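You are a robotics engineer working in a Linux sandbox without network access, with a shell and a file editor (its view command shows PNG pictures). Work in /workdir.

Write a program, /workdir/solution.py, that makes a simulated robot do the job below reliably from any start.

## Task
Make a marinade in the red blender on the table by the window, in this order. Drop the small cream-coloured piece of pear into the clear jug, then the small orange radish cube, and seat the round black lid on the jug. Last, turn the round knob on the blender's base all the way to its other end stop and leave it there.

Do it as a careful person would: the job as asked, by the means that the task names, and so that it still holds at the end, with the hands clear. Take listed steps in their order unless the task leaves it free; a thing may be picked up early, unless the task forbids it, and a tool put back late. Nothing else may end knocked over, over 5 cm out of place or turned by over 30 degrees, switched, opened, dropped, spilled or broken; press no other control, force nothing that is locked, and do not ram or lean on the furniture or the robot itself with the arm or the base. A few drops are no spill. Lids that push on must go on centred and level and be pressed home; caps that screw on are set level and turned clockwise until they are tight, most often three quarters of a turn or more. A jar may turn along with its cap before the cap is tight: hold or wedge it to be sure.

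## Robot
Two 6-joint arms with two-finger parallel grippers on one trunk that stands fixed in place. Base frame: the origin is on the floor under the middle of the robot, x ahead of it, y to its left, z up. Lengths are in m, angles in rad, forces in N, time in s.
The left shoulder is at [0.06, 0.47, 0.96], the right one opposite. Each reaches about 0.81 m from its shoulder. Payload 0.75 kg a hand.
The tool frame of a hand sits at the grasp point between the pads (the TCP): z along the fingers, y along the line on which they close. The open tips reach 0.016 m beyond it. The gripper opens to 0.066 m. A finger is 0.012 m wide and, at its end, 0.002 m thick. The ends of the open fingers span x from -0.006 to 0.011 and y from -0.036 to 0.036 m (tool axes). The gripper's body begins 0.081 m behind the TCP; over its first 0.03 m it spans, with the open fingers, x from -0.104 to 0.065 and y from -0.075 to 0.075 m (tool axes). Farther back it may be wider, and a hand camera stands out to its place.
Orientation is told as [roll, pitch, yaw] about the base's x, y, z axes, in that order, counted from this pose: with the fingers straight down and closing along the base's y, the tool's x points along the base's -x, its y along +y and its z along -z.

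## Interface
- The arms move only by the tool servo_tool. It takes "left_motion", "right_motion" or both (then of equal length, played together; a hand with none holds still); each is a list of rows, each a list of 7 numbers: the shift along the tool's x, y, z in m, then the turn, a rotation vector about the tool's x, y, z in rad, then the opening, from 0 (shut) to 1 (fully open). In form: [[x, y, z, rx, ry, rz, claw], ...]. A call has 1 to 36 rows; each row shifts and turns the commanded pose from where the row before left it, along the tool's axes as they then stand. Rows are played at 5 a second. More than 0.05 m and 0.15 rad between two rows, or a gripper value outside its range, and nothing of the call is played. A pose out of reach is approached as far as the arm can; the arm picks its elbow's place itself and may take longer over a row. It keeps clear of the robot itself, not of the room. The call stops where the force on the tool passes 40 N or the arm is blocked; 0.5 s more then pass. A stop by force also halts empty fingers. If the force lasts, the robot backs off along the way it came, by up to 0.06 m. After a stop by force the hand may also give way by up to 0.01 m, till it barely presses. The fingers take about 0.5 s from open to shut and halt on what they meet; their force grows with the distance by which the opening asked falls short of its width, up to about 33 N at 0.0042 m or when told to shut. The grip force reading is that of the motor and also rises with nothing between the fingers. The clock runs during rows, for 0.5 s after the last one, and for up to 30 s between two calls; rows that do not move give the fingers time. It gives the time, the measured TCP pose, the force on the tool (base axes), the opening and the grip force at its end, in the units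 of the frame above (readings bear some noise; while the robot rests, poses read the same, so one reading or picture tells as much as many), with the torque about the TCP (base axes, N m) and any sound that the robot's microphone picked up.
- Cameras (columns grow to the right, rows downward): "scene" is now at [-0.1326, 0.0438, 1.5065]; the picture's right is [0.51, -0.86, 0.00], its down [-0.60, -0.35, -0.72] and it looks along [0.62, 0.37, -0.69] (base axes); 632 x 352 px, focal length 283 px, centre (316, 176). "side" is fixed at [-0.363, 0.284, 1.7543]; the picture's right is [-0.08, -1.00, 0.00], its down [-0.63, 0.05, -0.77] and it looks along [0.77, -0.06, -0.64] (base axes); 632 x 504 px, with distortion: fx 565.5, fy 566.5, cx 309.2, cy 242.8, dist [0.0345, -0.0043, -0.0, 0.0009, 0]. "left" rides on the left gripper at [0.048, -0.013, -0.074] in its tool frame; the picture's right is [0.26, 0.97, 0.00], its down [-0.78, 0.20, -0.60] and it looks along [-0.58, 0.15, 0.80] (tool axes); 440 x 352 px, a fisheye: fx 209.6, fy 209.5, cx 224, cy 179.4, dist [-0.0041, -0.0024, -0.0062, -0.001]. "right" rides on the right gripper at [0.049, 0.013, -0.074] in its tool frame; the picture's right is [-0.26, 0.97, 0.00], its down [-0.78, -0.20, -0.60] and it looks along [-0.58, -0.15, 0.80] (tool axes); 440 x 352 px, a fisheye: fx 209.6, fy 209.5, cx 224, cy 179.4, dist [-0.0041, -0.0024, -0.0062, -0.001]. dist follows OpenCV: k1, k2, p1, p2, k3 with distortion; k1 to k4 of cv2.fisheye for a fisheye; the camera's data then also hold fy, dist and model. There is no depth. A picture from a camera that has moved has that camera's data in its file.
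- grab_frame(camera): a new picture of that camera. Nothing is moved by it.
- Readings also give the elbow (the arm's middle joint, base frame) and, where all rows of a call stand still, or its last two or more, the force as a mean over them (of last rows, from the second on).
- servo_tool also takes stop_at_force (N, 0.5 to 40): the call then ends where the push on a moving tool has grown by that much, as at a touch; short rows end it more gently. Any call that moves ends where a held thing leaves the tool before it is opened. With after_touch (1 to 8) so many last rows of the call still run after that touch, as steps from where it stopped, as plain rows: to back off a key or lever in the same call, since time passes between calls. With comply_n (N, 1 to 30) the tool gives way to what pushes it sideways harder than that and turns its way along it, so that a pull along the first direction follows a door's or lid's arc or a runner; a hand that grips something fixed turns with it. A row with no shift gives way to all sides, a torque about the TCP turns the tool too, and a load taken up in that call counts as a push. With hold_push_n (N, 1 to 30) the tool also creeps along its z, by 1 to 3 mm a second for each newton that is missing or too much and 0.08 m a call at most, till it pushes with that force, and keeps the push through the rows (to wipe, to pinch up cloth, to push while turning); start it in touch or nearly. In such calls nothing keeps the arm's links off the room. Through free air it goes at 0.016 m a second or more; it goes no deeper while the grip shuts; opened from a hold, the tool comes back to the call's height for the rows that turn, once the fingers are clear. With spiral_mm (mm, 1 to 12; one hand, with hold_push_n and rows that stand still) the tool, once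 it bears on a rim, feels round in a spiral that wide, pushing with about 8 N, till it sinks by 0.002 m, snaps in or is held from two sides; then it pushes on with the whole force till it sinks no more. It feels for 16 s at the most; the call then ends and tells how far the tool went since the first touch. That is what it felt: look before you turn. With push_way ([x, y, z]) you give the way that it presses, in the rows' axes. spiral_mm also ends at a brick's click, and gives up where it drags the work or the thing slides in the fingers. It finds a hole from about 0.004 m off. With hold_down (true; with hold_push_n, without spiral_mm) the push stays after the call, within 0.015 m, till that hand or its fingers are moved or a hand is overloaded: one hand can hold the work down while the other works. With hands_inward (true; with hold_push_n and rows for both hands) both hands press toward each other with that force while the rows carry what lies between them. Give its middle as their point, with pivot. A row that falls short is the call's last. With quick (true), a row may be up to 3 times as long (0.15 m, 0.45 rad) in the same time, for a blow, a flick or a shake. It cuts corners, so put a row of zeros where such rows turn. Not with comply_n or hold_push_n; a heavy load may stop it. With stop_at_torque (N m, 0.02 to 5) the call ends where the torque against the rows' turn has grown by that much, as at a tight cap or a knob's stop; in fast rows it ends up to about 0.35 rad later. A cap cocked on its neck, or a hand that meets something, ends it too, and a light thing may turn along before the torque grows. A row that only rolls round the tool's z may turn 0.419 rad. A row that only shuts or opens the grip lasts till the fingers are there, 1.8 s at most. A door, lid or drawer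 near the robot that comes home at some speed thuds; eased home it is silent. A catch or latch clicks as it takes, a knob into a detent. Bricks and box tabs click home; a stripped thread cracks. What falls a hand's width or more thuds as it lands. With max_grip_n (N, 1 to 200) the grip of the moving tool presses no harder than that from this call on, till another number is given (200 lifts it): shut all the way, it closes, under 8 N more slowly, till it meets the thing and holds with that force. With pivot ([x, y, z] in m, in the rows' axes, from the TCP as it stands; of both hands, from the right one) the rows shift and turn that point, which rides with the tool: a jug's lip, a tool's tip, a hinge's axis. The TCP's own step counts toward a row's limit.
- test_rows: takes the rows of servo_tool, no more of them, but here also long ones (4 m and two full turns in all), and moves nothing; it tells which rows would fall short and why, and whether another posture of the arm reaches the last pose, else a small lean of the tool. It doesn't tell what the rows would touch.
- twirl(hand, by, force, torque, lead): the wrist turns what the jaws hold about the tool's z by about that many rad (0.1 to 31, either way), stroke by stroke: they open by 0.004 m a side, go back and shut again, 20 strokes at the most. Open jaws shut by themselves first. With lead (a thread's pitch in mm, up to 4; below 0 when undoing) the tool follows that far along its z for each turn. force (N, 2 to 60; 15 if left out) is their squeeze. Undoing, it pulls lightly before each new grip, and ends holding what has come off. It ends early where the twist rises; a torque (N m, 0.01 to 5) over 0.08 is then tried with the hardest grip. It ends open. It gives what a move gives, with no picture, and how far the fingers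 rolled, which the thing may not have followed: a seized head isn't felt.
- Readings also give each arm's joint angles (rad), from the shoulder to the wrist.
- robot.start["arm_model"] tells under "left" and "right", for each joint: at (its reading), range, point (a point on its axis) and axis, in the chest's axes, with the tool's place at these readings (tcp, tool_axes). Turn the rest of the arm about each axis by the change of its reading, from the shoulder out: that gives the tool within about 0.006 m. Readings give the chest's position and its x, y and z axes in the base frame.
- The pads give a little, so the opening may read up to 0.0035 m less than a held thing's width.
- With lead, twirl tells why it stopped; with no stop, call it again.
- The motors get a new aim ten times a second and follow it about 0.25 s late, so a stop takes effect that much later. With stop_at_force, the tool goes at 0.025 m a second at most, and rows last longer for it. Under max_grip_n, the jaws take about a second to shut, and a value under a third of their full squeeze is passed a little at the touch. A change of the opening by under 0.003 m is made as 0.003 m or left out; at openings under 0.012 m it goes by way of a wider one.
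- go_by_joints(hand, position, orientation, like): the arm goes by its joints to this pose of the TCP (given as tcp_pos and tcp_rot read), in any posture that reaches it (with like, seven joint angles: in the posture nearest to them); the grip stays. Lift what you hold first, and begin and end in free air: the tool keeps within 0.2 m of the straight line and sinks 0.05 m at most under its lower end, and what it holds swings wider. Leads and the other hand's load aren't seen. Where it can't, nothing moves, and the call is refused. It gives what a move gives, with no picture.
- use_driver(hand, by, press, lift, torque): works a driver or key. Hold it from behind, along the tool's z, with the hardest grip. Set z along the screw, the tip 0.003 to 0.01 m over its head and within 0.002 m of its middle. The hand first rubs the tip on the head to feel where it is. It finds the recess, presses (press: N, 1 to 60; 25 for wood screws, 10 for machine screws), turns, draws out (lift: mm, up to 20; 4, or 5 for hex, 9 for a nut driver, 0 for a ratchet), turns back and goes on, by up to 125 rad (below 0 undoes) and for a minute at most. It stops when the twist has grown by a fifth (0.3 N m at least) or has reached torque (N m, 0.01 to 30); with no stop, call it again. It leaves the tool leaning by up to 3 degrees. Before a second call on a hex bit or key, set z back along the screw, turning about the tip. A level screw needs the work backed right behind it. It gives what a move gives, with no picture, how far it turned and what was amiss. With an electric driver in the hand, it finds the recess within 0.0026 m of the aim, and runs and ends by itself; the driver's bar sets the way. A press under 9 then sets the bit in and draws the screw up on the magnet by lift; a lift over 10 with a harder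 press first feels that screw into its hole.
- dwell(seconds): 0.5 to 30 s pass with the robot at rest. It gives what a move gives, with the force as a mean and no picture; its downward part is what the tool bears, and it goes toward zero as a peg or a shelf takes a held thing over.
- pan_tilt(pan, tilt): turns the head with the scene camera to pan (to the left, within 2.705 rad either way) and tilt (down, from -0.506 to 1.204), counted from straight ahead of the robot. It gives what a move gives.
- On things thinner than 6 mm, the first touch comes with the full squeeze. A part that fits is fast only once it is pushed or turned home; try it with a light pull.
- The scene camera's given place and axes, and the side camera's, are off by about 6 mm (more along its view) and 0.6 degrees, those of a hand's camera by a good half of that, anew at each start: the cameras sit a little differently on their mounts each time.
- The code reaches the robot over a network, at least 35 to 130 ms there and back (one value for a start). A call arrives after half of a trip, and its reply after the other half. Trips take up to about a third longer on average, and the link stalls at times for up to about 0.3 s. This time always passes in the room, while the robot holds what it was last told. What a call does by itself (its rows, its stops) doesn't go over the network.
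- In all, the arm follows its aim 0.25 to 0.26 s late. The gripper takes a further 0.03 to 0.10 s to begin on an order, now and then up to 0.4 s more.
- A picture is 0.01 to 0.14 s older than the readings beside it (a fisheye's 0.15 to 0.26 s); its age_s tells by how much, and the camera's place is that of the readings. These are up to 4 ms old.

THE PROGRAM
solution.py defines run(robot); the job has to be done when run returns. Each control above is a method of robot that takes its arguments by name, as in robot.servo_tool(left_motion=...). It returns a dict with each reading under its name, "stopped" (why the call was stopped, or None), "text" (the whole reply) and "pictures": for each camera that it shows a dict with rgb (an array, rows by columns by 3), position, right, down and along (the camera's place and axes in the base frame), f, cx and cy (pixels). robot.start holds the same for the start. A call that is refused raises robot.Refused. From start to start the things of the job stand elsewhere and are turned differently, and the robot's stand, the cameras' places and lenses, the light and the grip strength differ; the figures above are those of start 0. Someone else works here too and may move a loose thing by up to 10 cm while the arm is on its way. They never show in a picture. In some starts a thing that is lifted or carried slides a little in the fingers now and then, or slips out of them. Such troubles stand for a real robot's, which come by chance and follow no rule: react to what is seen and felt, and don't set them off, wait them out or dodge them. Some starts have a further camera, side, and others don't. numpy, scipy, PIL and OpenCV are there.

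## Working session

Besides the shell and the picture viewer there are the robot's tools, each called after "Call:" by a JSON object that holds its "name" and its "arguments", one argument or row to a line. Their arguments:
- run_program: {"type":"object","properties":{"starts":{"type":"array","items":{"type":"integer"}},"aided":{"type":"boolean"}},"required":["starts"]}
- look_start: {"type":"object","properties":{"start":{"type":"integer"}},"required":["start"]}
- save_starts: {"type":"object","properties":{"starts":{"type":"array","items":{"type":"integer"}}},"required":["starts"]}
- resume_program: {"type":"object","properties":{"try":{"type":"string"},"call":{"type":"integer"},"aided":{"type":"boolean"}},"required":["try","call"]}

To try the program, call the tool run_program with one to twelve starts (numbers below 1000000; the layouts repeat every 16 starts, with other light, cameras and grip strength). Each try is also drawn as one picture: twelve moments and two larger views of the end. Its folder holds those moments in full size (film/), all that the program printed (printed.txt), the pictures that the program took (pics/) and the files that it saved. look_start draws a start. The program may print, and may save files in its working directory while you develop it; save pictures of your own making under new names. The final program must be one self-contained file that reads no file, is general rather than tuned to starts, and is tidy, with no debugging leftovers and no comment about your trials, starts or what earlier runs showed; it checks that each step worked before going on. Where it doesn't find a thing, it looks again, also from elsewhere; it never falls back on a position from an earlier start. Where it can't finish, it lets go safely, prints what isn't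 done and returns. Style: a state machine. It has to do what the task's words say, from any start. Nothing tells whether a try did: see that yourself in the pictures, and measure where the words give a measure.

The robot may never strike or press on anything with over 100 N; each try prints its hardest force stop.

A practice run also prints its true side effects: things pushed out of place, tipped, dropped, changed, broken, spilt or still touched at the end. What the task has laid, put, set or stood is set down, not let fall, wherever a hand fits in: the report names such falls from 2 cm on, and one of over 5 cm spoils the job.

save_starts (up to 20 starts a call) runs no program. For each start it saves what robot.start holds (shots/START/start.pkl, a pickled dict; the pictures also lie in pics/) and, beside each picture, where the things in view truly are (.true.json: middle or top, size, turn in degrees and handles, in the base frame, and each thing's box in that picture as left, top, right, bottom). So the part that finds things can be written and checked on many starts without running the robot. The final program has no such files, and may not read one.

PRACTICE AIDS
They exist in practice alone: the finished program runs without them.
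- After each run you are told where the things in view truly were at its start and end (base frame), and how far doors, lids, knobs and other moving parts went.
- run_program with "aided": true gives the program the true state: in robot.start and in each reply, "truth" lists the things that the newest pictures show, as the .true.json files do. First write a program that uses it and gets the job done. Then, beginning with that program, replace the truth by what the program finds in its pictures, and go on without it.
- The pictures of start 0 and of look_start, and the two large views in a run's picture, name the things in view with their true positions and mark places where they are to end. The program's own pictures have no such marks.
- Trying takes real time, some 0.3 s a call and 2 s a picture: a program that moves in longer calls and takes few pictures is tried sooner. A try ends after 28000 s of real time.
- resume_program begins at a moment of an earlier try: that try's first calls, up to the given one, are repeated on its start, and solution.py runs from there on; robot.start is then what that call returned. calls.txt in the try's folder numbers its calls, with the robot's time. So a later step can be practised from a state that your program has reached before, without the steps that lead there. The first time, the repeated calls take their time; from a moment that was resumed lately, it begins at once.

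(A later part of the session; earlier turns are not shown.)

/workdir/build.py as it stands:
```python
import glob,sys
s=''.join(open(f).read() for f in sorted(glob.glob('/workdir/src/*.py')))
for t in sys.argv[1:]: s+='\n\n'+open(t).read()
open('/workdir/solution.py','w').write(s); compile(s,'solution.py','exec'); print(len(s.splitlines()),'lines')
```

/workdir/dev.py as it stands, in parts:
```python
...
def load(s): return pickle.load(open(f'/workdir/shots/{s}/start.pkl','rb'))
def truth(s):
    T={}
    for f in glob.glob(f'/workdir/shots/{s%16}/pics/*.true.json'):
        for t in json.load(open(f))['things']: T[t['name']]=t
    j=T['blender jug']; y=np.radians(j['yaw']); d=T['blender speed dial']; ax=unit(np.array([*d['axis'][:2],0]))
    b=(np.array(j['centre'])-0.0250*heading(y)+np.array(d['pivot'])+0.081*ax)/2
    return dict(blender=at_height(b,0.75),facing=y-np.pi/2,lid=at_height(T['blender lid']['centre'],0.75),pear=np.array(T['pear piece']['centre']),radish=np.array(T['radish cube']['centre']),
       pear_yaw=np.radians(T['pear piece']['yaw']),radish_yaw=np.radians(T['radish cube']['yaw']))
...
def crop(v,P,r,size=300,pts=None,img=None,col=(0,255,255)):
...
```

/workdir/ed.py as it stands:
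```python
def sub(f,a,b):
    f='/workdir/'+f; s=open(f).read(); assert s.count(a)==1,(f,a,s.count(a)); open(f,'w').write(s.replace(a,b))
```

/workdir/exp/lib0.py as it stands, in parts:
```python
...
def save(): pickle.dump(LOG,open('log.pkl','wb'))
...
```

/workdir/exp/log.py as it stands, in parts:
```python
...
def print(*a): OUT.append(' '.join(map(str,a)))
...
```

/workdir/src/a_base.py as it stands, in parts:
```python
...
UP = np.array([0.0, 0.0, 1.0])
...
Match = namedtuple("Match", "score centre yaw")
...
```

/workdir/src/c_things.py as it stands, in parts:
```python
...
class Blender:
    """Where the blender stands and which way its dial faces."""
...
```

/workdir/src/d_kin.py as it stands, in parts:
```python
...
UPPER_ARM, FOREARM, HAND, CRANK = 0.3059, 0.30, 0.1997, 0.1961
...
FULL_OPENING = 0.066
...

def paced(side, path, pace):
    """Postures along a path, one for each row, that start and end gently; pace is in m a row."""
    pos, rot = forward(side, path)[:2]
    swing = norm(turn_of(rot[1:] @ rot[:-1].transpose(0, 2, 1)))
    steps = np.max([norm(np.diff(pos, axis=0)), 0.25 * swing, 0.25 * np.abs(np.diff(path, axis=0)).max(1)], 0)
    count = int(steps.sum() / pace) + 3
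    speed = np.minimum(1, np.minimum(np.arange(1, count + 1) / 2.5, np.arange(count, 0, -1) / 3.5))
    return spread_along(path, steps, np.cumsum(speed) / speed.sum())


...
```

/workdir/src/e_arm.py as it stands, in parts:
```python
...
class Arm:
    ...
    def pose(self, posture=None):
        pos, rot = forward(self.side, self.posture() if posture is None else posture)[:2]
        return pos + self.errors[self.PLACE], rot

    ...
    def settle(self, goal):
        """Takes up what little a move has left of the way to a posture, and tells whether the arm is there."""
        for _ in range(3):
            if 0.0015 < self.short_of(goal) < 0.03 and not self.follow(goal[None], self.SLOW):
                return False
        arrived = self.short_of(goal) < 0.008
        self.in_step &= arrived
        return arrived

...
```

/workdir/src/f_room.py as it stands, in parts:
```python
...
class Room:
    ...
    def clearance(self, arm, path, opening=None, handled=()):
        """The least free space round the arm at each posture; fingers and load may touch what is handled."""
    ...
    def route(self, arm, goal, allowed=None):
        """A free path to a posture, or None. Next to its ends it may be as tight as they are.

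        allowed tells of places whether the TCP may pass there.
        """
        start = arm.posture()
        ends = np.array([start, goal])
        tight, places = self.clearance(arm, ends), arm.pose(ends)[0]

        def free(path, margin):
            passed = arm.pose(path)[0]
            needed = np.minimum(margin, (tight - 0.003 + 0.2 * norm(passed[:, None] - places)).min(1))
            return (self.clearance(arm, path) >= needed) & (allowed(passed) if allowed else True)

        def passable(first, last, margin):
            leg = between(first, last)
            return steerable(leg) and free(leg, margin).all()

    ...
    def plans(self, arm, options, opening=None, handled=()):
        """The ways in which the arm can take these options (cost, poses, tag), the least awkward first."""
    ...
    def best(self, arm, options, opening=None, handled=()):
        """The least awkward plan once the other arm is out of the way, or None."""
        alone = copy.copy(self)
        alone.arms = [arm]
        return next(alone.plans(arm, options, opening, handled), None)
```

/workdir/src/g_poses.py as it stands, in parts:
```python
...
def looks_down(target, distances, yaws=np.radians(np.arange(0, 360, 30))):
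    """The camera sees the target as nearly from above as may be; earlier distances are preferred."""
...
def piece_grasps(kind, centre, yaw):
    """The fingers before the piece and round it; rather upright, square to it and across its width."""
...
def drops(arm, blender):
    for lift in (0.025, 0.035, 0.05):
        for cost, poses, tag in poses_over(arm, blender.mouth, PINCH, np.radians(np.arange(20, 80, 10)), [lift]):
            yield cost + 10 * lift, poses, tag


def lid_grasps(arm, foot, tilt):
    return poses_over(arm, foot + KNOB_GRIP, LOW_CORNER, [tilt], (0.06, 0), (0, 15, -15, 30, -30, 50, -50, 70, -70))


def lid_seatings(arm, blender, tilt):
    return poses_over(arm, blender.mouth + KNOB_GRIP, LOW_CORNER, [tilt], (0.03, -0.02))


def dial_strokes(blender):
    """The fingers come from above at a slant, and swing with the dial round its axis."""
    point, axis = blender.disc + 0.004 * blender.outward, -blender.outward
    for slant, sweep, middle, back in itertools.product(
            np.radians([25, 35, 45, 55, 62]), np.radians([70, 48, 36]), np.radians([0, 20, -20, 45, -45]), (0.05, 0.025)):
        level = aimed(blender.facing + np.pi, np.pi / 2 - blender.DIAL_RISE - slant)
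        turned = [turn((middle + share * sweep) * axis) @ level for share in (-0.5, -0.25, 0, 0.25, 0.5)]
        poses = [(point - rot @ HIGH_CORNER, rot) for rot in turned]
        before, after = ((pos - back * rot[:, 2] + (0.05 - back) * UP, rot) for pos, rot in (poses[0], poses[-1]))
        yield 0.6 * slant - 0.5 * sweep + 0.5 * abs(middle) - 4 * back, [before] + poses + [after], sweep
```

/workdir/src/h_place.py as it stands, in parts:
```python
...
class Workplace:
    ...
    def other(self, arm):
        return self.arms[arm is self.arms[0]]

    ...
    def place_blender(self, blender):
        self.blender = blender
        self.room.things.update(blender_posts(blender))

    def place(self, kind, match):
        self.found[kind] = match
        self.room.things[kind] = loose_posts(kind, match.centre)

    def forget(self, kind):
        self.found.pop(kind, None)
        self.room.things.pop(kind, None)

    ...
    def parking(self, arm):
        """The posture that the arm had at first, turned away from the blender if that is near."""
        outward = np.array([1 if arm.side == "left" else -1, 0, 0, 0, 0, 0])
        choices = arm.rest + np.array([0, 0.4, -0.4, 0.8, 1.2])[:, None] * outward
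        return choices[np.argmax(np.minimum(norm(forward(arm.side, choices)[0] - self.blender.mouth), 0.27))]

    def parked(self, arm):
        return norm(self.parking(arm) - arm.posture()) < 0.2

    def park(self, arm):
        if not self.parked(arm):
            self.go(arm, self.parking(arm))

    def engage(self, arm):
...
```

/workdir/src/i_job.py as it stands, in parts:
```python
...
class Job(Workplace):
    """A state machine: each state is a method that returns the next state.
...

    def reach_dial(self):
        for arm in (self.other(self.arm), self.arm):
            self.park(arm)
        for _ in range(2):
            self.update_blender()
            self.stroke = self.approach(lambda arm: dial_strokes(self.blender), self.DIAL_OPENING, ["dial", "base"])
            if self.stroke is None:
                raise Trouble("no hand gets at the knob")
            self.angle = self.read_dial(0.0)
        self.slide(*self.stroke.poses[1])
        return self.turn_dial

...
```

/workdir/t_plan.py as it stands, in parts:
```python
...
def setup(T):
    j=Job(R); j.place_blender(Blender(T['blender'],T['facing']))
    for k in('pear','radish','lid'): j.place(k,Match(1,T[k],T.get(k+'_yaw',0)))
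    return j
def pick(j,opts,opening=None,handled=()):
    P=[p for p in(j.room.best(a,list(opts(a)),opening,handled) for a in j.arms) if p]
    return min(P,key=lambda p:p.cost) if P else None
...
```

View /workdir/pics/m.jpg

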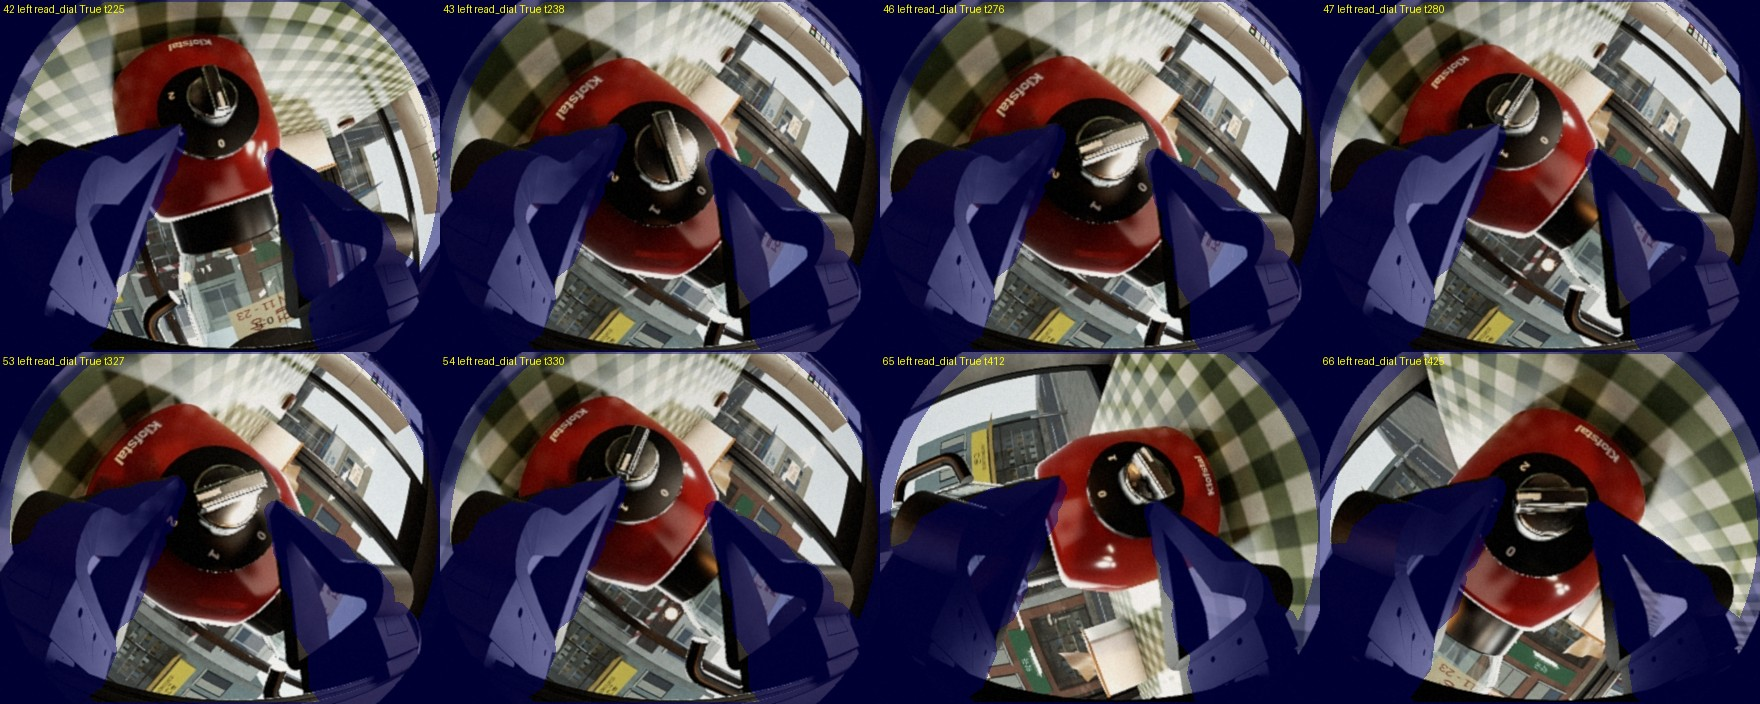

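```bash
cd /workdir && grep -A3 "recover" runs/043_start117/log.txt | cut -c1-120; python3 - <<'E'
from ed import sub
sub('src/g_poses.py','''    """The fingers come from above at a slant, and swing with the dial round its axis."""
    point, axis = blender.disc + 0.004 * blender.outward, -blender.outward
    for slant, sweep, middle, back in itertools.product(
            np.radians([25, 35, 45, 55, 62]), np.radians([70, 48, 36]), np.radians([0, 20, -20, 45, -45]), (0.05, 0.025)):
''','''    """The fingers hold the dial at a slant from above, and swing with it round its axis.

    They come and go in the plane between them, so that neither brushes it.
    """
    point, axis = blender.disc + 0.004 * blender.outward, -blender.outward
    for slant, sweep, middle, steeper in itertools.product(
            np.radians([25, 35, 45, 55, 62]), np.radians([70, 48, 36]), np.radians([0, 20, -20, 45, -45]), np.radians([0, 30])):
''')
sub('src/g_poses.py','''        before, after = ((pos - back * rot[:, 2] + (0.05 - back) * UP, rot) for pos, rot in (poses[0], poses[-1]))
        yield 0.6 * slant - 0.5 * sweep + 0.5 * abs(middle) - 4 * back, [before] + poses + [after], sweep
''','''        inward = np.array([-np.sin(steeper), 0.0, np.cos(steeper)])
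        before, after = ((pos - 0.05 * rot @ inward, rot) for pos, rot in (poses[0], poses[-1]))
        yield 0.6 * slant - 0.5 * sweep + 0.5 * abs(middle) + 0.2 * steeper, [before] + poses + [after], sweep
''')
E
cat > t_z.py <<'E'
from t_plan import *
from multiprocessing import Pool
def one(a):
    foot,facing=a; j=Job(R); b=Blender(foot,facing); j.place_blender(b); j.place('lid',Match(1,b.mouth-0.013*UP,0))
    p=pick(j,lambda a:dial_strokes(b),0.05,['dial','base'])
    if not p: return '-'.ljust(22)
    r=p.poses[3][1]; d=(p.poses[0][0]-p.poses[1][0])
    return '%s%.1f s%.0f w%.0f m%3.0f %s g%2.0f'%(p.arm.side[0],p.cost,np.degrees(np.arccos(-r[:,2]@b.outward)),np.degrees(p.tag),np.degrees(np.arcsin(r[2,1])),'^' if abs(d@p.poses[1][1][:,0])>0.01 else ' ',1000*j.room.clearance(p.arm,p.path,0.05,['dial','base']).min())
if __name__=='__main__':
    b=Blender((0.5,0),np.pi); o=list(dial_strokes(b))[1]; print(o[1][0][0]-o[1][1][0],o[1][6][0]-o[1][5][0])
    print(Pool(2).map(one,[(truth(s)['blender'],truth(s)['facing']) for s in range(16)]))
    for x in (0.40,0.41,0.42,0.43,0.44,0.46):
        print(x,' | '.join(Pool(2).map(one,[((x,y),np.radians(f)) for y,f in((0.5,186),(0.47,180),(0.47,172),(0.42,180),(0.35,180),(0.55,180))])))
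E
python3 t_z.py
```

```text
recover [lid] t126 v23 c87 left
   lidfit 1 [-2.3, -7.3, -6.8] lean 2.7 0.12
find [lid] t138 v24 c94 left
   see lid at [384.7, 292.1] [(0.92, [2.5, 1.3])]
[-0.0499 -0.0025 -0.0006] [-0.0499  0.0025 -0.0006]
['l0.5 s25 w70 m  0   g49', 'l0.5 s25 w70 m  0   g57', 'l0.5 s25 w70 m  0   g54', 'l0.7 s35 w70 m  0   g33', 'l0.7 s35 w70 m  0   g33', 'l0.7 s35 w70 m  0   g33', 'l0.5 s25 w36 m  0   g57', 'l0.5 s25 w70 m  0   g57', 'l0.5 s25 w70 m  0   g54', 'l0.5 s25 w70 m  0   g57', 'l0.5 s25 w70 m  0   g57', 'l0.5 s25 w70 m  0   g47', 'l2.2 s45 w36 m 45   g18', 'l0.9 s35 w48 m  0   g27', 'l0.5 s25 w70 m  0   g28', 'r1.1 s35 w36 m  0   g33']
0.4 l2.5 s55 w36 m 45   g 8 | l2.6 s55 w36 m 45   g 8 | l2.3 s55 w36 m-45   g 8 | l2.3 s55 w36 m 45   g 8 | l2.2 s55 w36 m 45   g 8 | l2.2 s45 w36 m-45   g10
0.41 l2.4 s55 w36 m 45   g 8 | l2.5 s55 w36 m 45   g 8 | l2.3 s45 w36 m-45   g13 | l2.3 s55 w36 m 45   g 8 | l2.2 s35 w36 m 20   g13 | l2.2 s45 w36 m-45   g11
0.42 l2.4 s55 w36 m 45   g 8 | l2.4 s55 w36 m 45   g 8 | l1.9 s45 w36 m-45   g18 | l2.3 s55 w36 m 45   g 8 | l2.0 s35 w36 m 20   g16 | l2.1 s45 w36 m-45   g13
0.43 l2.1 s45 w36 m 45   g19 | l2.3 s45 w48 m  0   g 8 | l1.4 s45 w36 m-45   g25 | l2.1 s45 w36 m 45   g14 | l1.8 s35 w36 m 20   g18 | l1.8 s45 w36 m-45   g17
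0.44 l1.7 s45 w36 m 45   g26 | l2.0 s45 w70 m  0   g 8 | l1.4 s45 w36 m-45   g28 | l1.4 s45 w36 m 45   g24 | l1.3 s45 w36 m 45   g24 | l1.4 s45 w36 m-45   g24
0.46 l1.5 s45 w36 m 45   g28 | l1.6 s45 w36 m 45   g28 | l1.4 s45 w36 m-45   g28 | l1.4 s45 w36 m 45   g28 | l1.2 s35 w36 m 20   g33 | l1.3 s45 w36 m-45   g28
```

```bash
cd /workdir && python3 - <<'E'
from ed import sub
sub('src/g_poses.py','np.radians([0, 30])):','np.radians([0, 25, -25])):')
sub('src/g_poses.py','np.array([-np.sin(steeper), 0.0','np.array([np.sin(steeper), 0.0')
sub('src/g_poses.py','0.2 * steeper,','0.2 * abs(steeper),')
sub('src/i_job.py','''    def reach_dial(self):
''','''    def reach_dial(self):
        del self.visits[self.turn_dial]
''')
E
python3 t_z.py
```

```text
[-0.0302  0.022   0.0332] [-0.0302 -0.022   0.0332]
['l0.5 s25 w70 m  0   g49', 'l0.5 s25 w70 m  0   g57', 'l0.5 s25 w70 m  0   g54', 'l0.6 s25 w70 m  0 ^ g37', 'l0.6 s25 w70 m  0 ^ g31', 'l0.7 s25 w70 m  0 ^ g37', 'l0.5 s25 w36 m  0   g57', 'l0.5 s25 w70 m  0   g57', 'l0.5 s25 w70 m  0   g54', 'l0.5 s25 w70 m  0   g57', 'l0.5 s25 w70 m  0   g57', 'l0.5 s25 w70 m  0   g47', 'l1.8 s45 w36 m 45 ^ g28', 'l0.8 s35 w70 m  0 ^ g33', 'l0.5 s25 w70 m  0   g28', 'r1.1 s35 w36 m  0   g33']
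0.4 l2.5 s55 w36 m 45   g 8 | l2.6 s55 w36 m 45   g 8 | l2.2 s45 w36 m-45 ^ g16 | l2.3 s55 w36 m 45   g 8 | l2.2 s55 w36 m 45   g 8 | l2.2 s45 w36 m-45   g10
0.41 l2.4 s55 w36 m 45   g 8 | l2.5 s55 w36 m 45   g 8 | l1.6 s45 w36 m-45 ^ g26 | l2.3 s45 w36 m 45 ^ g14 | l2.0 s45 w36 m 45 ^ g14 | l1.7 s45 w36 m-45 ^ g19
0.42 l2.0 s45 w36 m 45 ^ g23 | l2.3 s45 w36 m 45 ^ g19 | l1.6 s45 w36 m-45 ^ g28 | l1.6 s45 w36 m 45 ^ g23 | l1.4 s35 w36 m 20 ^ g25 | l1.4 s45 w36 m-45 ^ g26
0.43 l1.8 s45 w36 m 45 ^ g28 | l1.8 s45 w36 m 45 ^ g27 | l1.4 s45 w36 m-45   g25 | l1.5 s45 w36 m 45 ^ g28 | l1.4 s45 w36 m 45 ^ g28 | l1.4 s45 w36 m-45 ^ g28
0.44 l1.7 s45 w36 m 45 ^ g28 | l1.7 s45 w36 m 45 ^ g28 | l1.4 s45 w36 m-45   g28 | l1.4 s45 w36 m 45   g24 | l1.3 s35 w36 m 20 ^ g33 | l1.4 s45 w36 m-45   g24
0.46 l1.3 s35 w70 m  0 ^ g19 | l1.2 s35 w70 m  0 ^ g20 | l1.4 s45 w36 m-45   g28 | l1.3 s35 w70 m-20 ^ g22 | l1.1 s35 w36 m 20 ^ g33 | l1.3 s45 w36 m-45   g28
```

```bash
cd /workdir && python3 - <<'E'
from ed import sub
sub('src/d_kin.py','''def paced(''','''def wrist_ahead(path):
    """How far the wrist is ahead of the waist's axis; on the axis, rows can't tell the waist where to go."""
    return UPPER_ARM * np.sin(path[:, 1] + CRANK) + FOREARM * np.sin(path[:, 1] + path[:, 2])


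def paced(''')
sub('src/f_room.py','''        tight, places = self.clearance(arm, ends), arm.pose(ends)[0]
''','''        tight, places = self.clearance(arm, ends), arm.pose(ends)[0]
        ahead = min(0.06, wrist_ahead(ends).min() - 0.01)
''')
sub('src/f_room.py','''            return (self.clearance(arm, path) >= needed) & (allowed(passed) if allowed else True)
''','''            clear = (self.clearance(arm, path) >= needed) & (wrist_ahead(path) > ahead)
            return clear & allowed(passed) if allowed else clear
''')
E
cat > t_z.py <<'E'
# whole-job route feasibility on jittered real layouts
from t_plan import *
from multiprocessing import Pool
def one(seed):
    g=np.random.default_rng(seed); s=[12,12,15,6,13,8,12,seed//8%16][seed%8]; T=truth(s); off=np.append(g.normal(0,(0.009,0.007)),0); sh=np.append(g.normal(0,(0.008,0.03)),0)
    for k in('blender','pear','radish','lid'): T[k]=T[k]+off+sh
    j=setup(T); j.room.random=g; b=j.blender; bad=[]; longest=0
    for a in j.arms: a.errors[6:9]=off+np.append(g.normal(0,0.003,2),0)
    def go(a,q,name):
        nonlocal longest
        r=j.room.route(a,q)
        if r is None: return False
        longest=max(longest,len(r)); a.reading=q; return True
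    def reach(a,opts,name,op=None,h=()):
        if op: a.width=op
        for p in itertools.islice(j.room.plans(a,list(opts),op,h),5):
            if go(a,p.path[0],name): return p
        bad.append(name)
    def park(a):
        if not j.parked(a) and not go(a,j.parking(a),'park'): bad.append('park')
    def approach(opts,name,op=None,h=()):
        p=pick(j,opts,op,h)
        if not p: return bad.append('no '+name)
        park(j.other(p.arm)); return reach(p.arm,opts(p.arm),name,op,h)
    for k in('pear','radish'):
        approach(lambda a:looks_down(T[k],(0.2,0.25,0.16)),'look')
        p=approach(lambda a:[(c+(0 if ok else 5),ps,t) for ok in [j.room.best(a,drops(a,b))] for c,ps,t in piece_grasps(k,T[k],T[k+'_yaw'])],k,0.052,['table',k]); j.forget(k)
        if p: p.arm.width=0.025; reach(p.arm,drops(p.arm,b),'drop')
    approach(lambda a:looks_down(T['lid'],(0.2,0.25,0.16)),'look')
    def grasps(arm):
        for tilt in j.LID_TILTS:
            s=j.room.best(arm,lid_seatings(arm,b,tilt),0.05,['lid','jug'])
            for c,ps,t in lid_grasps(arm,T['lid'],tilt): yield c+(s.cost if s else 10),ps,s
    p=approach(grasps,'lid',FULL_OPENING,['lid'])
    if p and p.tag: p.arm.reading=p.tag.path[0]+(0,-0.15,0,0,0,0)
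    j.place('lid',Match(1,b.mouth-0.013*UP,0))
    for a in j.arms: park(a)
    p=approach(lambda a:dial_strokes(b),'dial',0.05,['dial','base'])
    if p: p.arm.reading=p.path[-1]; park(p.arm)
    return s,seed,bad,longest
if __name__=='__main__':
    r=Pool(2).map(one,range(int(sys.argv[1]))); print([x for x in r if x[2]],np.percentile([x[3] for x in r],[50,90,100]))
E
time python3 t_z.py 128
```

```text
[(6, 35, ['drop'], 53), (6, 51, ['drop'], 91), (6, 55, ['drop'], 91), (6, 59, ['drop'], 86), (12, 73, ['park'], 58), (6, 75, ['drop'], 92), (6, 83, ['drop'], 93), (6, 99, ['drop'], 92), (12, 104, ['park'], 55), (12, 105, ['park'], 59), (6, 107, ['drop'], 91), (15, 114, ['park'], 57), (6, 115, ['drop'], 52), (6, 123, ['drop'], 81)] [66. 81. 93.]
real	8m29.179s
user	16m44.013s
sys	0m1.876s
```

```bash
cd /workdir; sed -i "s/bad.append('park')/bad.append(('park',a.side,a.reading.round(2),j.parking(a).round(2),j.room.clearance(a,np.array([a.reading,j.parking(a)])).round(3),[j.room.route(a,j.parking(a)) is not None for _ in range(3)]))/" t_z.py && python3 -c "
from t_z import *
for r in Pool(2).map(one,[73,104,105,114]): print(r)"
```

```text
(12, 73, [('park', 'left', array([-0.84,  0.3 ,  2.66, -1.76, -1.23,  1.46]), array([ 1.2 , -0.34,  1.59, -0.  ,  1.9 ,  0.  ]), array([0.026, 0.201]), [True, True, True])], 58)
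(12, 104, [('park', 'left', array([-0.89,  0.31,  2.62, -1.82, -1.24,  1.49]), array([ 1.2 , -0.34,  1.59, -0.  ,  1.9 ,  0.  ]), array([0.026, 0.201]), [True, True, True])], 55)
(12, 105, [('park', 'left', array([-0.83,  0.33,  2.56, -1.77, -1.24,  1.54]), array([ 1.2 , -0.34,  1.59, -0.  ,  1.9 ,  0.  ]), array([0.026, 0.201]), [True, True, True])], 59)
(15, 114, [('park', 'right', array([ 0.54,  0.55,  1.73, -0.85,  1.42,  2.75]), array([-1.2 , -0.34,  1.59,  0.  ,  1.9 ,  0.  ]), array([0.026, 0.171]), [True, True, True])], 57)
```

```bash
cd /workdir && python3 - <<'E'
from ed import sub
sub('src/h_place.py','''        if not self.parked(arm):
            self.go(arm, self.parking(arm))
''','''        for _ in range(3):
            if self.parked(arm) or self.go(arm, self.parking(arm)):
                return
''')
E
python3 build.py exp/log.py
```

```text
1964 lines
```

Call:
{"name": "run_program", "arguments": {
  "starts": [140,156,172,188,131,132,133,141,143,134]
}}

```text
start 140: the program ran to its end; ended at 307 s after 194 calls; force stops 0; side effects: none; picture: runs/044_start140/film.png
truly, at the start (base frame, m): pear piece middle [0.265, 0.507, 0.759], turned 8.0 degrees; blender jug middle [0.434, 0.48, 1.003], turned -84.0 degrees; radish cube middle [0.292, 0.398, 0.76], turned -161.0 degrees; blender lid middle [0.28, 0.807, 0.769], turned 28.0 degrees; blender speed dial middle [0.339, 0.495, 0.835], turned to 0.0 degrees (shut 0.0, open 120.0); blender middle [0.431, 0.505, 0.825], turned -84.0 degrees
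truly, at the end (base frame, m): pear piece middle [0.463, 0.512, 0.936], turned -81.0 degrees; blender jug middle [0.43, 0.484, 1.003], turned -90.0 degrees; radish cube middle [0.439, 0.507, 0.942], turned -70.0 degrees; blender lid middle [0.431, 0.512, 1.112], turned -27.0 degrees; blender speed dial middle [0.338, 0.502, 0.835], turned to 120.0 degrees (shut 0.0, open 120.0)
truly, parts that move: blender speed dial turns from 0 (shut) to 120 (open) degrees: 0 at the start, 0 to 120 on the way, 120 at the end; blender drive turns from 0 (shut) to 180 (open) degrees: 0 at the start, 0 to 0 on the way, 0 at the end; window table call bell button slides from 0 (shut) to 2 (open) mm: -0 at the start, -0 to -0 on the way, -0 at the end
S f p c d f p c d f P C A R A R K r t t t t k F
The job is done.

start 156: the program ran to its end; ended at 320 s after 191 calls; force stops 0; side effects: none; picture: runs/044_start156/film.png
truly, at the start (base frame, m): pear piece middle [0.265, 0.507, 0.759], turned 8.0 degrees; blender jug middle [0.434, 0.48, 1.003], turned -84.0 degrees; radish cube middle [0.292, 0.398, 0.76], turned -161.0 degrees; blender lid middle [0.28, 0.807, 0.769], turned 28.0 degrees; blender speed dial middle [0.339, 0.495, 0.835], turned to 0.0 degrees (shut 0.0, open 120.0); blender middle [0.431, 0.505, 0.825], turned -84.0 degrees
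truly, at the end (base frame, m): pear piece middle [0.444, 0.54, 0.94], turned 73.0 degrees; blender jug middle [0.433, 0.48, 1.003], turned -84.0 degrees; radish cube middle [0.453, 0.508, 0.939], turned -83.0 degrees; blender lid middle [0.43, 0.507, 1.112], turned -11.0 degrees; blender speed dial middle [0.339, 0.496, 0.835], turned to 120.0 degrees (shut 0.0, open 120.0)
truly, parts that move: blender speed dial turns from 0 (shut) to 120 (open) degrees: 0 at the start, 0 to 120 on the way, 120 at the end; blender drive turns from 0 (shut) to 180 (open) degrees: 0 at the start, 0 to 0 on the way, 0 at the end
S f p c d f p c d f P recover f P C A R K r t t t t k F
   !! stopped servo_tool stopped in row 11 (left hand): the held thing left the tool; the commanded pose is no
pick_lid: the left hand has lost what it held
The job is done.

start 172: the program ran to its end; ended at 286 s after 179 calls; force stops 0; side effects: none; picture: runs/044_start172/film.png
truly, at the start (base frame, m): pear piece middle [0.265, 0.507, 0.759], turned 8.0 degrees; blender jug middle [0.434, 0.48, 1.003], turned -84.0 degrees; radish cube middle [0.292, 0.398, 0.76], turned -161.0 degrees; blender lid middle [0.28, 0.807, 0.769], turned 28.0 degrees; blender speed dial middle [0.339, 0.495, 0.835], turned to 0.0 degrees (shut 0.0, open 120.0); blender middle [0.431, 0.505, 0.825], turned -84.0 degrees
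truly, at the end (base frame, m): pear piece middle [0.46, 0.517, 0.936], turned -64.0 degrees; blender jug middle [0.434, 0.48, 1.003], turned -84.0 degrees; radish cube middle [0.438, 0.499, 0.943], turned -69.0 degrees; blender lid middle [0.433, 0.505, 1.112], turned -25.0 degrees; blender speed dial middle [0.339, 0.495, 0.835], turned to 120.0 degrees (shut 0.0, open 120.0)
truly, parts that move: blender speed dial turns from 0 (shut) to 120 (open) degrees: 0 at the start, 0 to 120 on the way, 120 at the end; blender drive turns from 0 (shut) to 180 (open) degrees: 0 at the start, 0 to 0 on the way, 0 at the end
S f p c d f p c d f P C A R K r t t t t k F
The job is done.

start 188: the program ran to its end; ended at 285 s after 170 calls; force stops 0; side effects: none; picture: runs/044_start188/film.png
truly, at the start (base frame, m): pear piece middle [0.265, 0.507, 0.759], turned 8.0 degrees; blender jug middle [0.434, 0.48, 1.003], turned -84.0 degrees; radish cube middle [0.292, 0.398, 0.76], turned -161.0 degrees; blender lid middle [0.28, 0.807, 0.769], turned 28.0 degrees; blender speed dial middle [0.339, 0.495, 0.835], turned to 0.0 degrees (shut 0.0, open 120.0); blender middle [0.431, 0.505, 0.825], turned -84.0 degrees
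truly, at the end (base frame, m): pear piece middle [0.438, 0.544, 0.94], turned 78.0 degrees; blender jug middle [0.433, 0.482, 1.003], turned -86.0 degrees; radish cube middle [0.464, 0.519, 0.936], turned -68.0 degrees; blender lid middle [0.432, 0.508, 1.112], turned -26.0 degrees; blender speed dial middle [0.338, 0.498, 0.835], turned to 120.0 degrees (shut 0.0, open 120.0)
truly, parts that move: blender speed dial turns from 0 (shut) to 120 (open) degrees: 0 at the start, 0 to 120 on the way, 120 at the end; blender drive turns from 0 (shut) to 180 (open) degrees: 0 at the start, 0 to 0 on the way, 0 at the end
S f p c d f p c d f P C A R K r t t t t k F
The job is done.

start 131: the program ran to its end; ended at 234 s after 151 calls; force stops 0; side effects: none; picture: runs/044_start131/film.png
truly, at the start (base frame, m): pear piece middle [0.329, 0.139, 0.759], turned -96.0 degrees; blender jug middle [0.458, 0.071, 1.003], turned -91.0 degrees; radish cube middle [0.336, -0.052, 0.76], turned -120.0 degrees; blender lid middle [0.366, 0.342, 0.769], turned -28.0 degrees; blender speed dial middle [0.365, 0.097, 0.835], turned to 0.0 degrees (shut 0.0, open 120.0)
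truly, at the end (base frame, m): pear piece middle [0.49, 0.111, 0.941], turned 22.0 degrees; blender jug middle [0.458, 0.071, 1.003], turned -91.0 degrees; radish cube middle [0.451, 0.128, 0.937], turned -67.0 degrees; blender lid middle [0.46, 0.096, 1.112], turned -49.0 degrees; blender speed dial middle [0.365, 0.097, 0.835], turned to 120.0 degrees (shut 0.0, open 120.0)
truly, parts that move: blender speed dial turns from 0 (shut) to 120 (open) degrees: 0 at the start, 0 to 120 on the way, 120 at the end; blender drive turns from 0 (shut) to 180 (open) degrees: 0 at the start, 0 to 0 on the way, 0 at the end
S f p c d f p c d f P C A R K r t t k F
The job is done.

start 132: the program ran to its end; ended at 384 s after 253 calls; force stops 0; side effects: none; picture: runs/044_start132/film.png
truly, at the start (base frame, m): pear piece middle [0.31, 0.127, 0.759], turned -140.0 degrees; blender jug middle [0.453, 0.052, 1.003], turned -97.0 degrees; radish cube middle [0.327, 0.078, 0.76], turned -154.0 degrees; blender lid middle [0.403, 0.323, 0.769], turned -118.0 degrees; blender speed dial middle [0.364, 0.087, 0.835], turned to 0.0 degrees (shut 0.0, open 120.0)
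truly, at the end (base frame, m): pear piece middle [0.487, 0.058, 0.936], turned -118.0 degrees; blender jug middle [0.453, 0.052, 1.003], turned -97.0 degrees; radish cube middle [0.456, 0.043, 0.937], turned -174.0 degrees; blender lid middle [0.455, 0.077, 1.112], turned -151.0 degrees; blender speed dial middle [0.364, 0.087, 0.835], turned to 120.0 degrees (shut 0.0, open 120.0)
truly, parts that move: blender speed dial turns from 0 (shut) to 120 (open) degrees: 0 at the start, 0 to 120 on the way, 120 at the end; blender drive turns from 0 (shut) to 180 (open) degrees: 0 at the start, 0 to 0 on the way, 0 at the end
S f p c d f p c d f P recover f P recover f P C recover f P C A R K r t t k F
   !! stopped servo_tool stopped in row 5 (left hand): the held thing left the tool; the commanded pose is now
pick_lid: the left hand has lost what it held
   !! stopped servo_tool stopped in row 8 (left hand): the held thing left the tool; the commanded pose is now
pick_lid: the left hand has lost what it held
   !! stopped servo_tool stopped in row 8 (left hand): the held thing left the tool; the commanded pose is now
carry_lid: the left hand has lost what it held
The job is done.

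start 133: the program ran to its end; ended at 248 s after 155 calls; force stops 0; side effects: none; picture: runs/044_start133/film.png
truly, at the start (base frame, m): pear piece middle [0.302, 0.121, 0.759], turned 3.0 degrees; blender jug middle [0.467, 0.098, 1.003], turned -83.0 degrees; radish cube middle [0.295, -0.03, 0.76], turned 129.0 degrees; blender lid middle [0.317, 0.335, 0.769], turned 89.0 degrees; blender speed dial middle [0.372, 0.113, 0.835], turned to 0.0 degrees (shut 0.0, open 120.0)
truly, at the end (base frame, m): pear piece middle [0.499, 0.134, 0.936], turned -70.0 degrees; blender jug middle [0.467, 0.098, 1.003], turned -83.0 degrees; radish cube middle [0.493, 0.102, 0.937], turned -20.0 degrees; blender lid middle [0.464, 0.125, 1.112], turned 76.0 degrees; blender speed dial middle [0.372, 0.112, 0.835], turned to 120.0 degrees (shut 0.0, open 120.0)
truly, parts that move: blender speed dial turns from 0 (shut) to 120 (open) degrees: 0 at the start, 0 to 120 on the way, 120 at the end; blender drive turns from 0 (shut) to 180 (open) degrees: 0 at the start, 0 to 85337.8 on the way, 85337.8 at the end
S f p c d f p c d f P C A R K r t t k F
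The job is done.

start 141: the program ran to its end; ended at 261 s after 159 calls; force stops 0; side effects: none; picture: runs/044_start141/film.png
truly, at the start (base frame, m): pear piece middle [0.314, 0.184, 0.759], turned -122.0 degrees; blender jug middle [0.433, 0.107, 1.003], turned -91.0 degrees; radish cube middle [0.301, 0.003, 0.76], turned -153.0 degrees; blender lid middle [0.363, 0.407, 0.769], turned -34.0 degrees; blender speed dial middle [0.341, 0.133, 0.835], turned to 0.0 degrees (shut 0.0, open 120.0)
truly, at the end (base frame, m): pear piece middle [0.468, 0.123, 0.936], turned -105.0 degrees; blender jug middle [0.433, 0.107, 1.003], turned -91.0 degrees; radish cube middle [0.445, 0.125, 0.942], turned -99.0 degrees; blender lid middle [0.432, 0.133, 1.112], turned -61.0 degrees; blender speed dial middle [0.341, 0.132, 0.835], turned to 120.0 degrees (shut 0.0, open 120.0)
truly, parts that move: blender speed dial turns from 0 (shut) to 120 (open) degrees: 0 at the start, 0 to 120 on the way, 120 at the end; blender drive turns from 0 (shut) to 180 (open) degrees: 0 at the start, 0 to 0 on the way, 0 at the end
S f p c d f p c d f P C A R K r t t k F
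The job is done.

start 143: the program ran to its end; ended at 243 s after 162 calls; force stops 0; side effects: none; picture: runs/044_start143/film.png
truly, at the start (base frame, m): pear piece middle [0.476, -0.32, 0.759], turned 166.0 degrees; blender jug middle [0.435, -0.571, 1.003], turned 175.0 degrees; radish cube middle [0.387, -0.304, 0.76], turned 160.0 degrees; blender lid middle [0.715, -0.434, 0.769], turned 87.0 degrees; blender speed dial middle [0.467, -0.48, 0.835], turned to 0.0 degrees (shut 0.0, open 120.0); blender middle [0.46, -0.573, 0.825], turned 175.0 degrees
truly, at the end (base frame, m): pear piece middle [0.489, -0.593, 0.936], turned 58.0 degrees; blender jug middle [0.435, -0.57, 1.003], turned 176.0 degrees; radish cube middle [0.489, -0.56, 0.94], turned 14.0 degrees; blender lid middle [0.459, -0.571, 1.112], turned 85.0 degrees; blender speed dial middle [0.467, -0.48, 0.835], turned to 120.0 degrees (shut 0.0, open 120.0); blender drive middle [0.46, -0.572, 0.896], turned to 114509.8 degrees (shut 0.0, open 180.0)
truly, parts that move: blender speed dial turns from 0 (shut) to 120 (open) degrees: 0 at the start, 0 to 120 on the way, 120 at the end; blender drive turns from 0 (shut) to 180 (open) degrees: 0 at the start, 0 to 114510 on the way, 114510 at the end
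S f p c d f p c d f P C A R K r t t t t k F
The job is done.

start 134: the program ran to its end; ended at 499 s after 284 calls; force stops 0; side effects: none; picture: runs/044_start134/film.png
truly, at the start (base frame, m): pear piece middle [0.469, -0.013, 0.759], turned -15.0 degrees; blender jug middle [0.579, -0.14, 1.003], turned -137.0 degrees; radish cube middle [0.534, 0.026, 0.76], turned 9.0 degrees; blender lid middle [0.658, 0.151, 0.769], turned -65.0 degrees; blender speed dial middle [0.535, -0.055, 0.835], turned to 0.0 degrees (shut 0.0, open 120.0)
truly, at the end (base frame, m): pear piece middle [0.607, -0.091, 0.935], turned 164.0 degrees; blender jug middle [0.579, -0.139, 1.003], turned -138.0 degrees; radish cube middle [0.634, -0.12, 0.936], turned 95.0 degrees; blender lid middle [0.595, -0.123, 1.112], turned -108.0 degrees; blender speed dial middle [0.536, -0.054, 0.835], turned to 120.0 degrees (shut 0.0, open 120.0)
truly, parts that move: blender speed dial turns from 0 (shut) to 120 (open) degrees: 0 at the start, 0 to 120 on the way, 120 at the end; blender drive turns from 0 (shut) to 180 (open) degrees: 0 at the start, 0 to 119287 on the way, 119287 at the end
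S f p c d f p c d f P recover f P C hand_over f P C recover f P C A R K r t t t t k F
   !! stopped servo_tool stopped in row 6 (left hand): the held thing left the tool; the commanded pose is now
pick_lid: the left hand has lost what it held
   !! settled 4.6 [-0.5   0.91  1.2  -0.    0.25  0.  ]
   !! stopped servo_tool stopped in row 8 (right hand): the held thing left the tool; the commanded pose is no
carry_lid: the right hand has lost what it held
   !! settled 4.7 [ 0.   -0.34  1.59  0.    1.9   0.  ]
The job is done.
```

View /workdir/runs/044_start140/film.png

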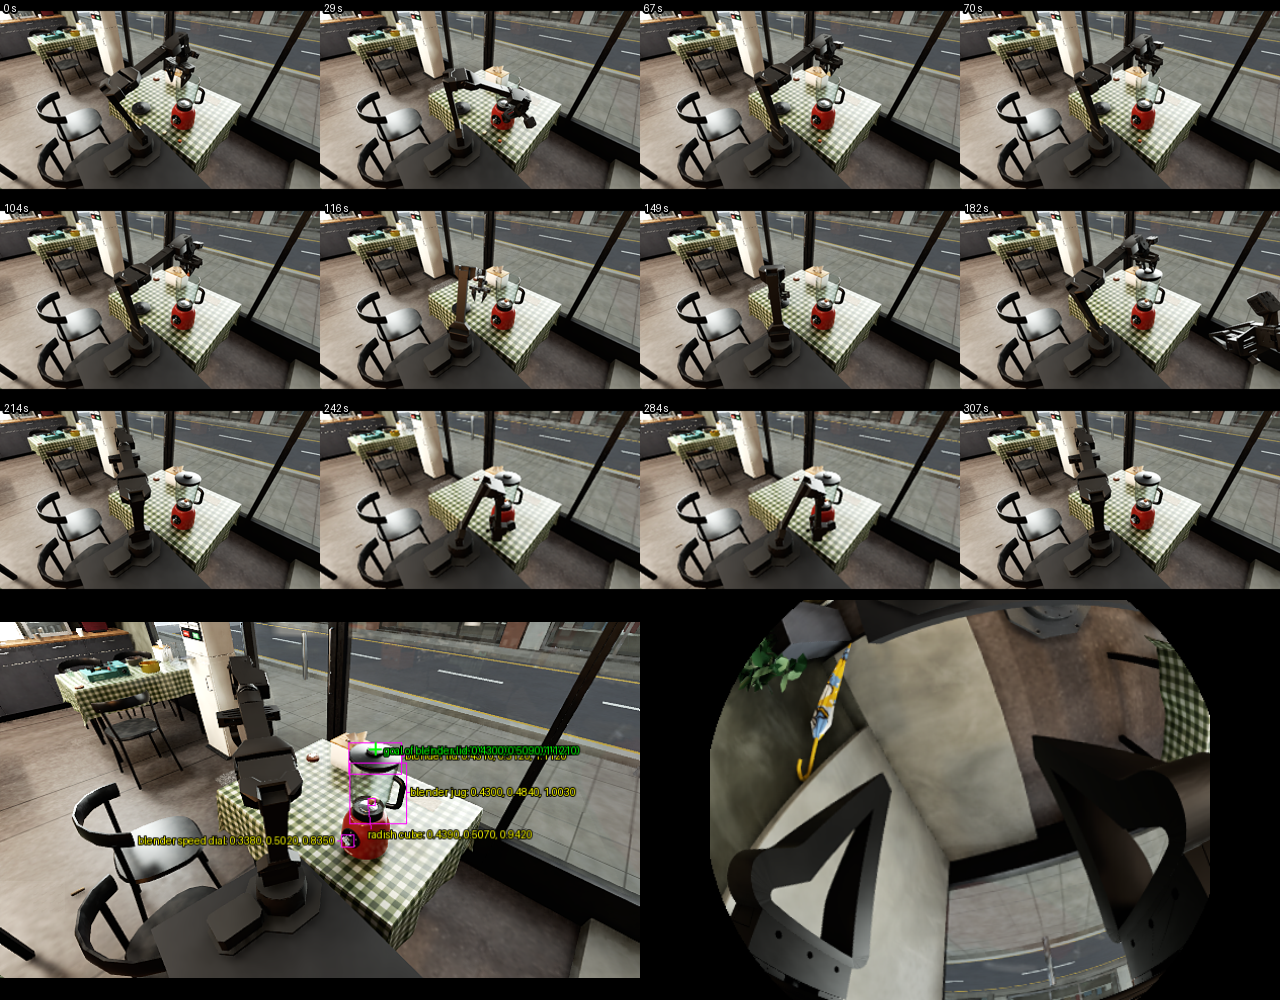

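```bash
cd /workdir; cp -r src src_draft3; sed -n '/carry_lid/,$p' runs/044_start140/log.txt | cut -c1-150; for d in runs/043_* runs/044_*; do echo -n "${d#runs/}: "; sed '/find \[lid/,$d' $d/log.txt | grep -h "grip\|^carry_piece" | sed 's/carry_piece.*/;/;s/grip 0.0//;s/ tilt.*//' | tr -s ' \n' ' '; echo -n "| "; done
```

```text
carry_lid [lid] t149 v27 c91 left
align_lid [lid] t158 v28 c95 left
   in hand: rel mouth [3.6, 1.2, 29.1] lean [-5.9 -3.2] held [24.2, -0.4, 37.0] tilt 29.3 elbow 1.62
   in hand: rel mouth [0.7, -0.0, 13.1] lean [-0.4  0.1] held [24.2, -0.4, 37.0] tilt 29.3 elbow 1.59
   lidfit 2 [1.2, 1.3, 0.1] lean 1.7 0.36
press_lid [lid] t172 v35 c110 left
   press short [-1.5, -1.0, 6.1] F [10.7, 3.1, 11.7]
   press short [1.6, -0.3, 15.1] F [1.9, -2.2, 21.0]
   in hand: rel mouth [3.7, -0.2, -8.9] lean [-0.2 -4.2] held [21.7, 0.4, 35.4] tilt 31.9 elbow 1.72
align_lid [lid] t179 v36 c116 left
   in hand: rel mouth [-1.8, -1.3, 21.2] lean [ 0.3 -0. ] held [21.7, 0.4, 35.4] tilt 31.9 elbow 1.60
   in hand: rel mouth [0.5, -0.6, 13.0] lean [0.1 0. ] held [21.7, 0.4, 35.4] tilt 31.9 elbow 1.63
   lidfit 2 [0.3, -0.5, -2.8] lean 4.3 0.53
press_lid [lid] t186 v43 c129 left
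   press short [-2.2, -2.7, 10.3] F [9.1, 0.8, 14.9]
   press short [2.2, 3.2, 24.3] F [5.1, 1.5, 34.8]
   in hand: rel mouth [1.4, 3.6, -10.4] lean [-6.5 -3.6] held [27.2, -1.1, 34.6] tilt 30.5 elbow 1.78
check_lid [lid] t200 v44 c138 left
   lidfit 2 [-0.0, -0.8, 1.1] lean 0.8 0.55
   lidfit 2 [-9.1, 0.4, 0.1] lean 1.3 0.55
   lidfit 2 [0.7, -11.1, 0.7] lean 1.0 0.60
   lidfit 2 [-0.5, -1.3, -9.6] lean 0.7 0.57
   lidfit 2 [8.0, -1.4, 1.3] lean 0.9 0.53
   lidfit 2 [-0.5, 9.6, 1.4] lean 0.8 0.58
   lidfit 2 [1.1, 2.3, 9.1] lean 2.1 0.50
reach_dial [dial] t205 v47 c144 left
   dial 6 clarity 0.60
   dial 6 clarity 0.59
turn_dial [dial] t236 v51 c159 left
   grip 0.0332 tilt 48
   dial 37 clarity 0.81
turn_dial [dial] t244 v52 c164 left
   grip 0.033 tilt 48
   ~ 255.6 heard: click
   dial 72 clarity 0.89
turn_dial [dial] t258 v53 c171 left
   grip 0.033 tilt 48
   dial 97 clarity 0.82
turn_dial [dial] t272 v54 c178 left
   grip 0.0334 tilt 48
   ~ 281.8 heard: click
   dial 118 clarity 0.84
check_dial [dial] t284 v55 c184 left
   dial 123 clarity 0.77
finish [] t289 v57 c189 left
The job is done.
cpu 35 calls 194 blender ([429.0, 506.4], np.float64(184.9))
043_start113:  208 ; 215 ; | 043_start114:  216 ; 216 ; | 043_start117:  209 ; 229 214 ; | 043_start119:  227 211 ; 224 214 ; | 043_start120:  304 29 ; 213 ; | 043_start121:  211 ; 216 ; | 043_start122:  211 ; 215 ; | 043_start123:  224 209 ; 213 ; | 043_start124:  301 287 ; 213 ; | 043_start125:  288 ; 22 216 ; | 043_start127:  216 ; 214 ; | 043_start140:  284 ; 216 ; | 044_start131:  293 ; 214 ; | 044_start132:  291 ; 216 ; | 044_start133:  209 ; 229 215 ; | 044_start134:  207 ; 214 ; | 044_start140:  298 ; 224 216 ; | 044_start141:  286 ; 218 ; | 044_start143:  211 ; 216 ; | 044_start156:  304 284 ; 214 ; | 044_start172: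  299 ; 216 ; | 044_start188:  306 292 ; 224 216 ; | 
```

```bash
cd /workdir && python3 -c "
from PIL import Image
a=Image.open('runs/044_start140/film.png').crop((330,725,600,785)).resize((1350,300),Image.LANCZOS)
b=Image.open('start0/pics/000_scene.png').convert('RGB').resize((1264,704),Image.LANCZOS).crop((0,0,1264,420))
m=Image.new('RGB',(1350,720)); m.paste(a,(0,0)); m.paste(b,(0,300)); m.save('pics/z.png')"; grep -o '"name": "[^"]*lid"[^}]*' shots/0/pics/*scene*.true.json | head -3; python3 -c "
import json,glob
d=json.load(open(glob.glob('/workdir/shots/0/pics/*scene*.true.json')[0])); print({k:v for k,v in d.items() if k!='things'}); [print(t) for t in d['things'] if 'lid' in t['name'] or 'jug' in t['name'] or 'goal' in t['name']]"
```

```text
"name": "blender lid", "centre": [0.354, 0.336, 0.769], "size": [0.148, 0.144, 0.039], "yaw": 72.0, "tilt": 0, "foot_top_z": [0.75, 0.789], "handles": [[0.354, 0.336, 0.783]], "box": [292, 204, 337, 242]
{'time_s': 0.0}
{'name': 'blender jug', 'centre': [0.511, 0.121, 1.003], 'size': [0.19, 0.136, 0.205], 'yaw': -85.0, 'tilt': 0, 'foot_top_z': [0.9, 1.105], 'handles': [[0.519, 0.039, 1.027]], 'box': [376, 114, 452, 198]}
{'name': 'blender lid', 'centre': [0.354, 0.336, 0.769], 'size': [0.148, 0.144, 0.039], 'yaw': 72.0, 'tilt': 0, 'foot_top_z': [0.75, 0.789], 'handles': [[0.354, 0.336, 0.783]], 'box': [292, 204, 337, 242]}
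```

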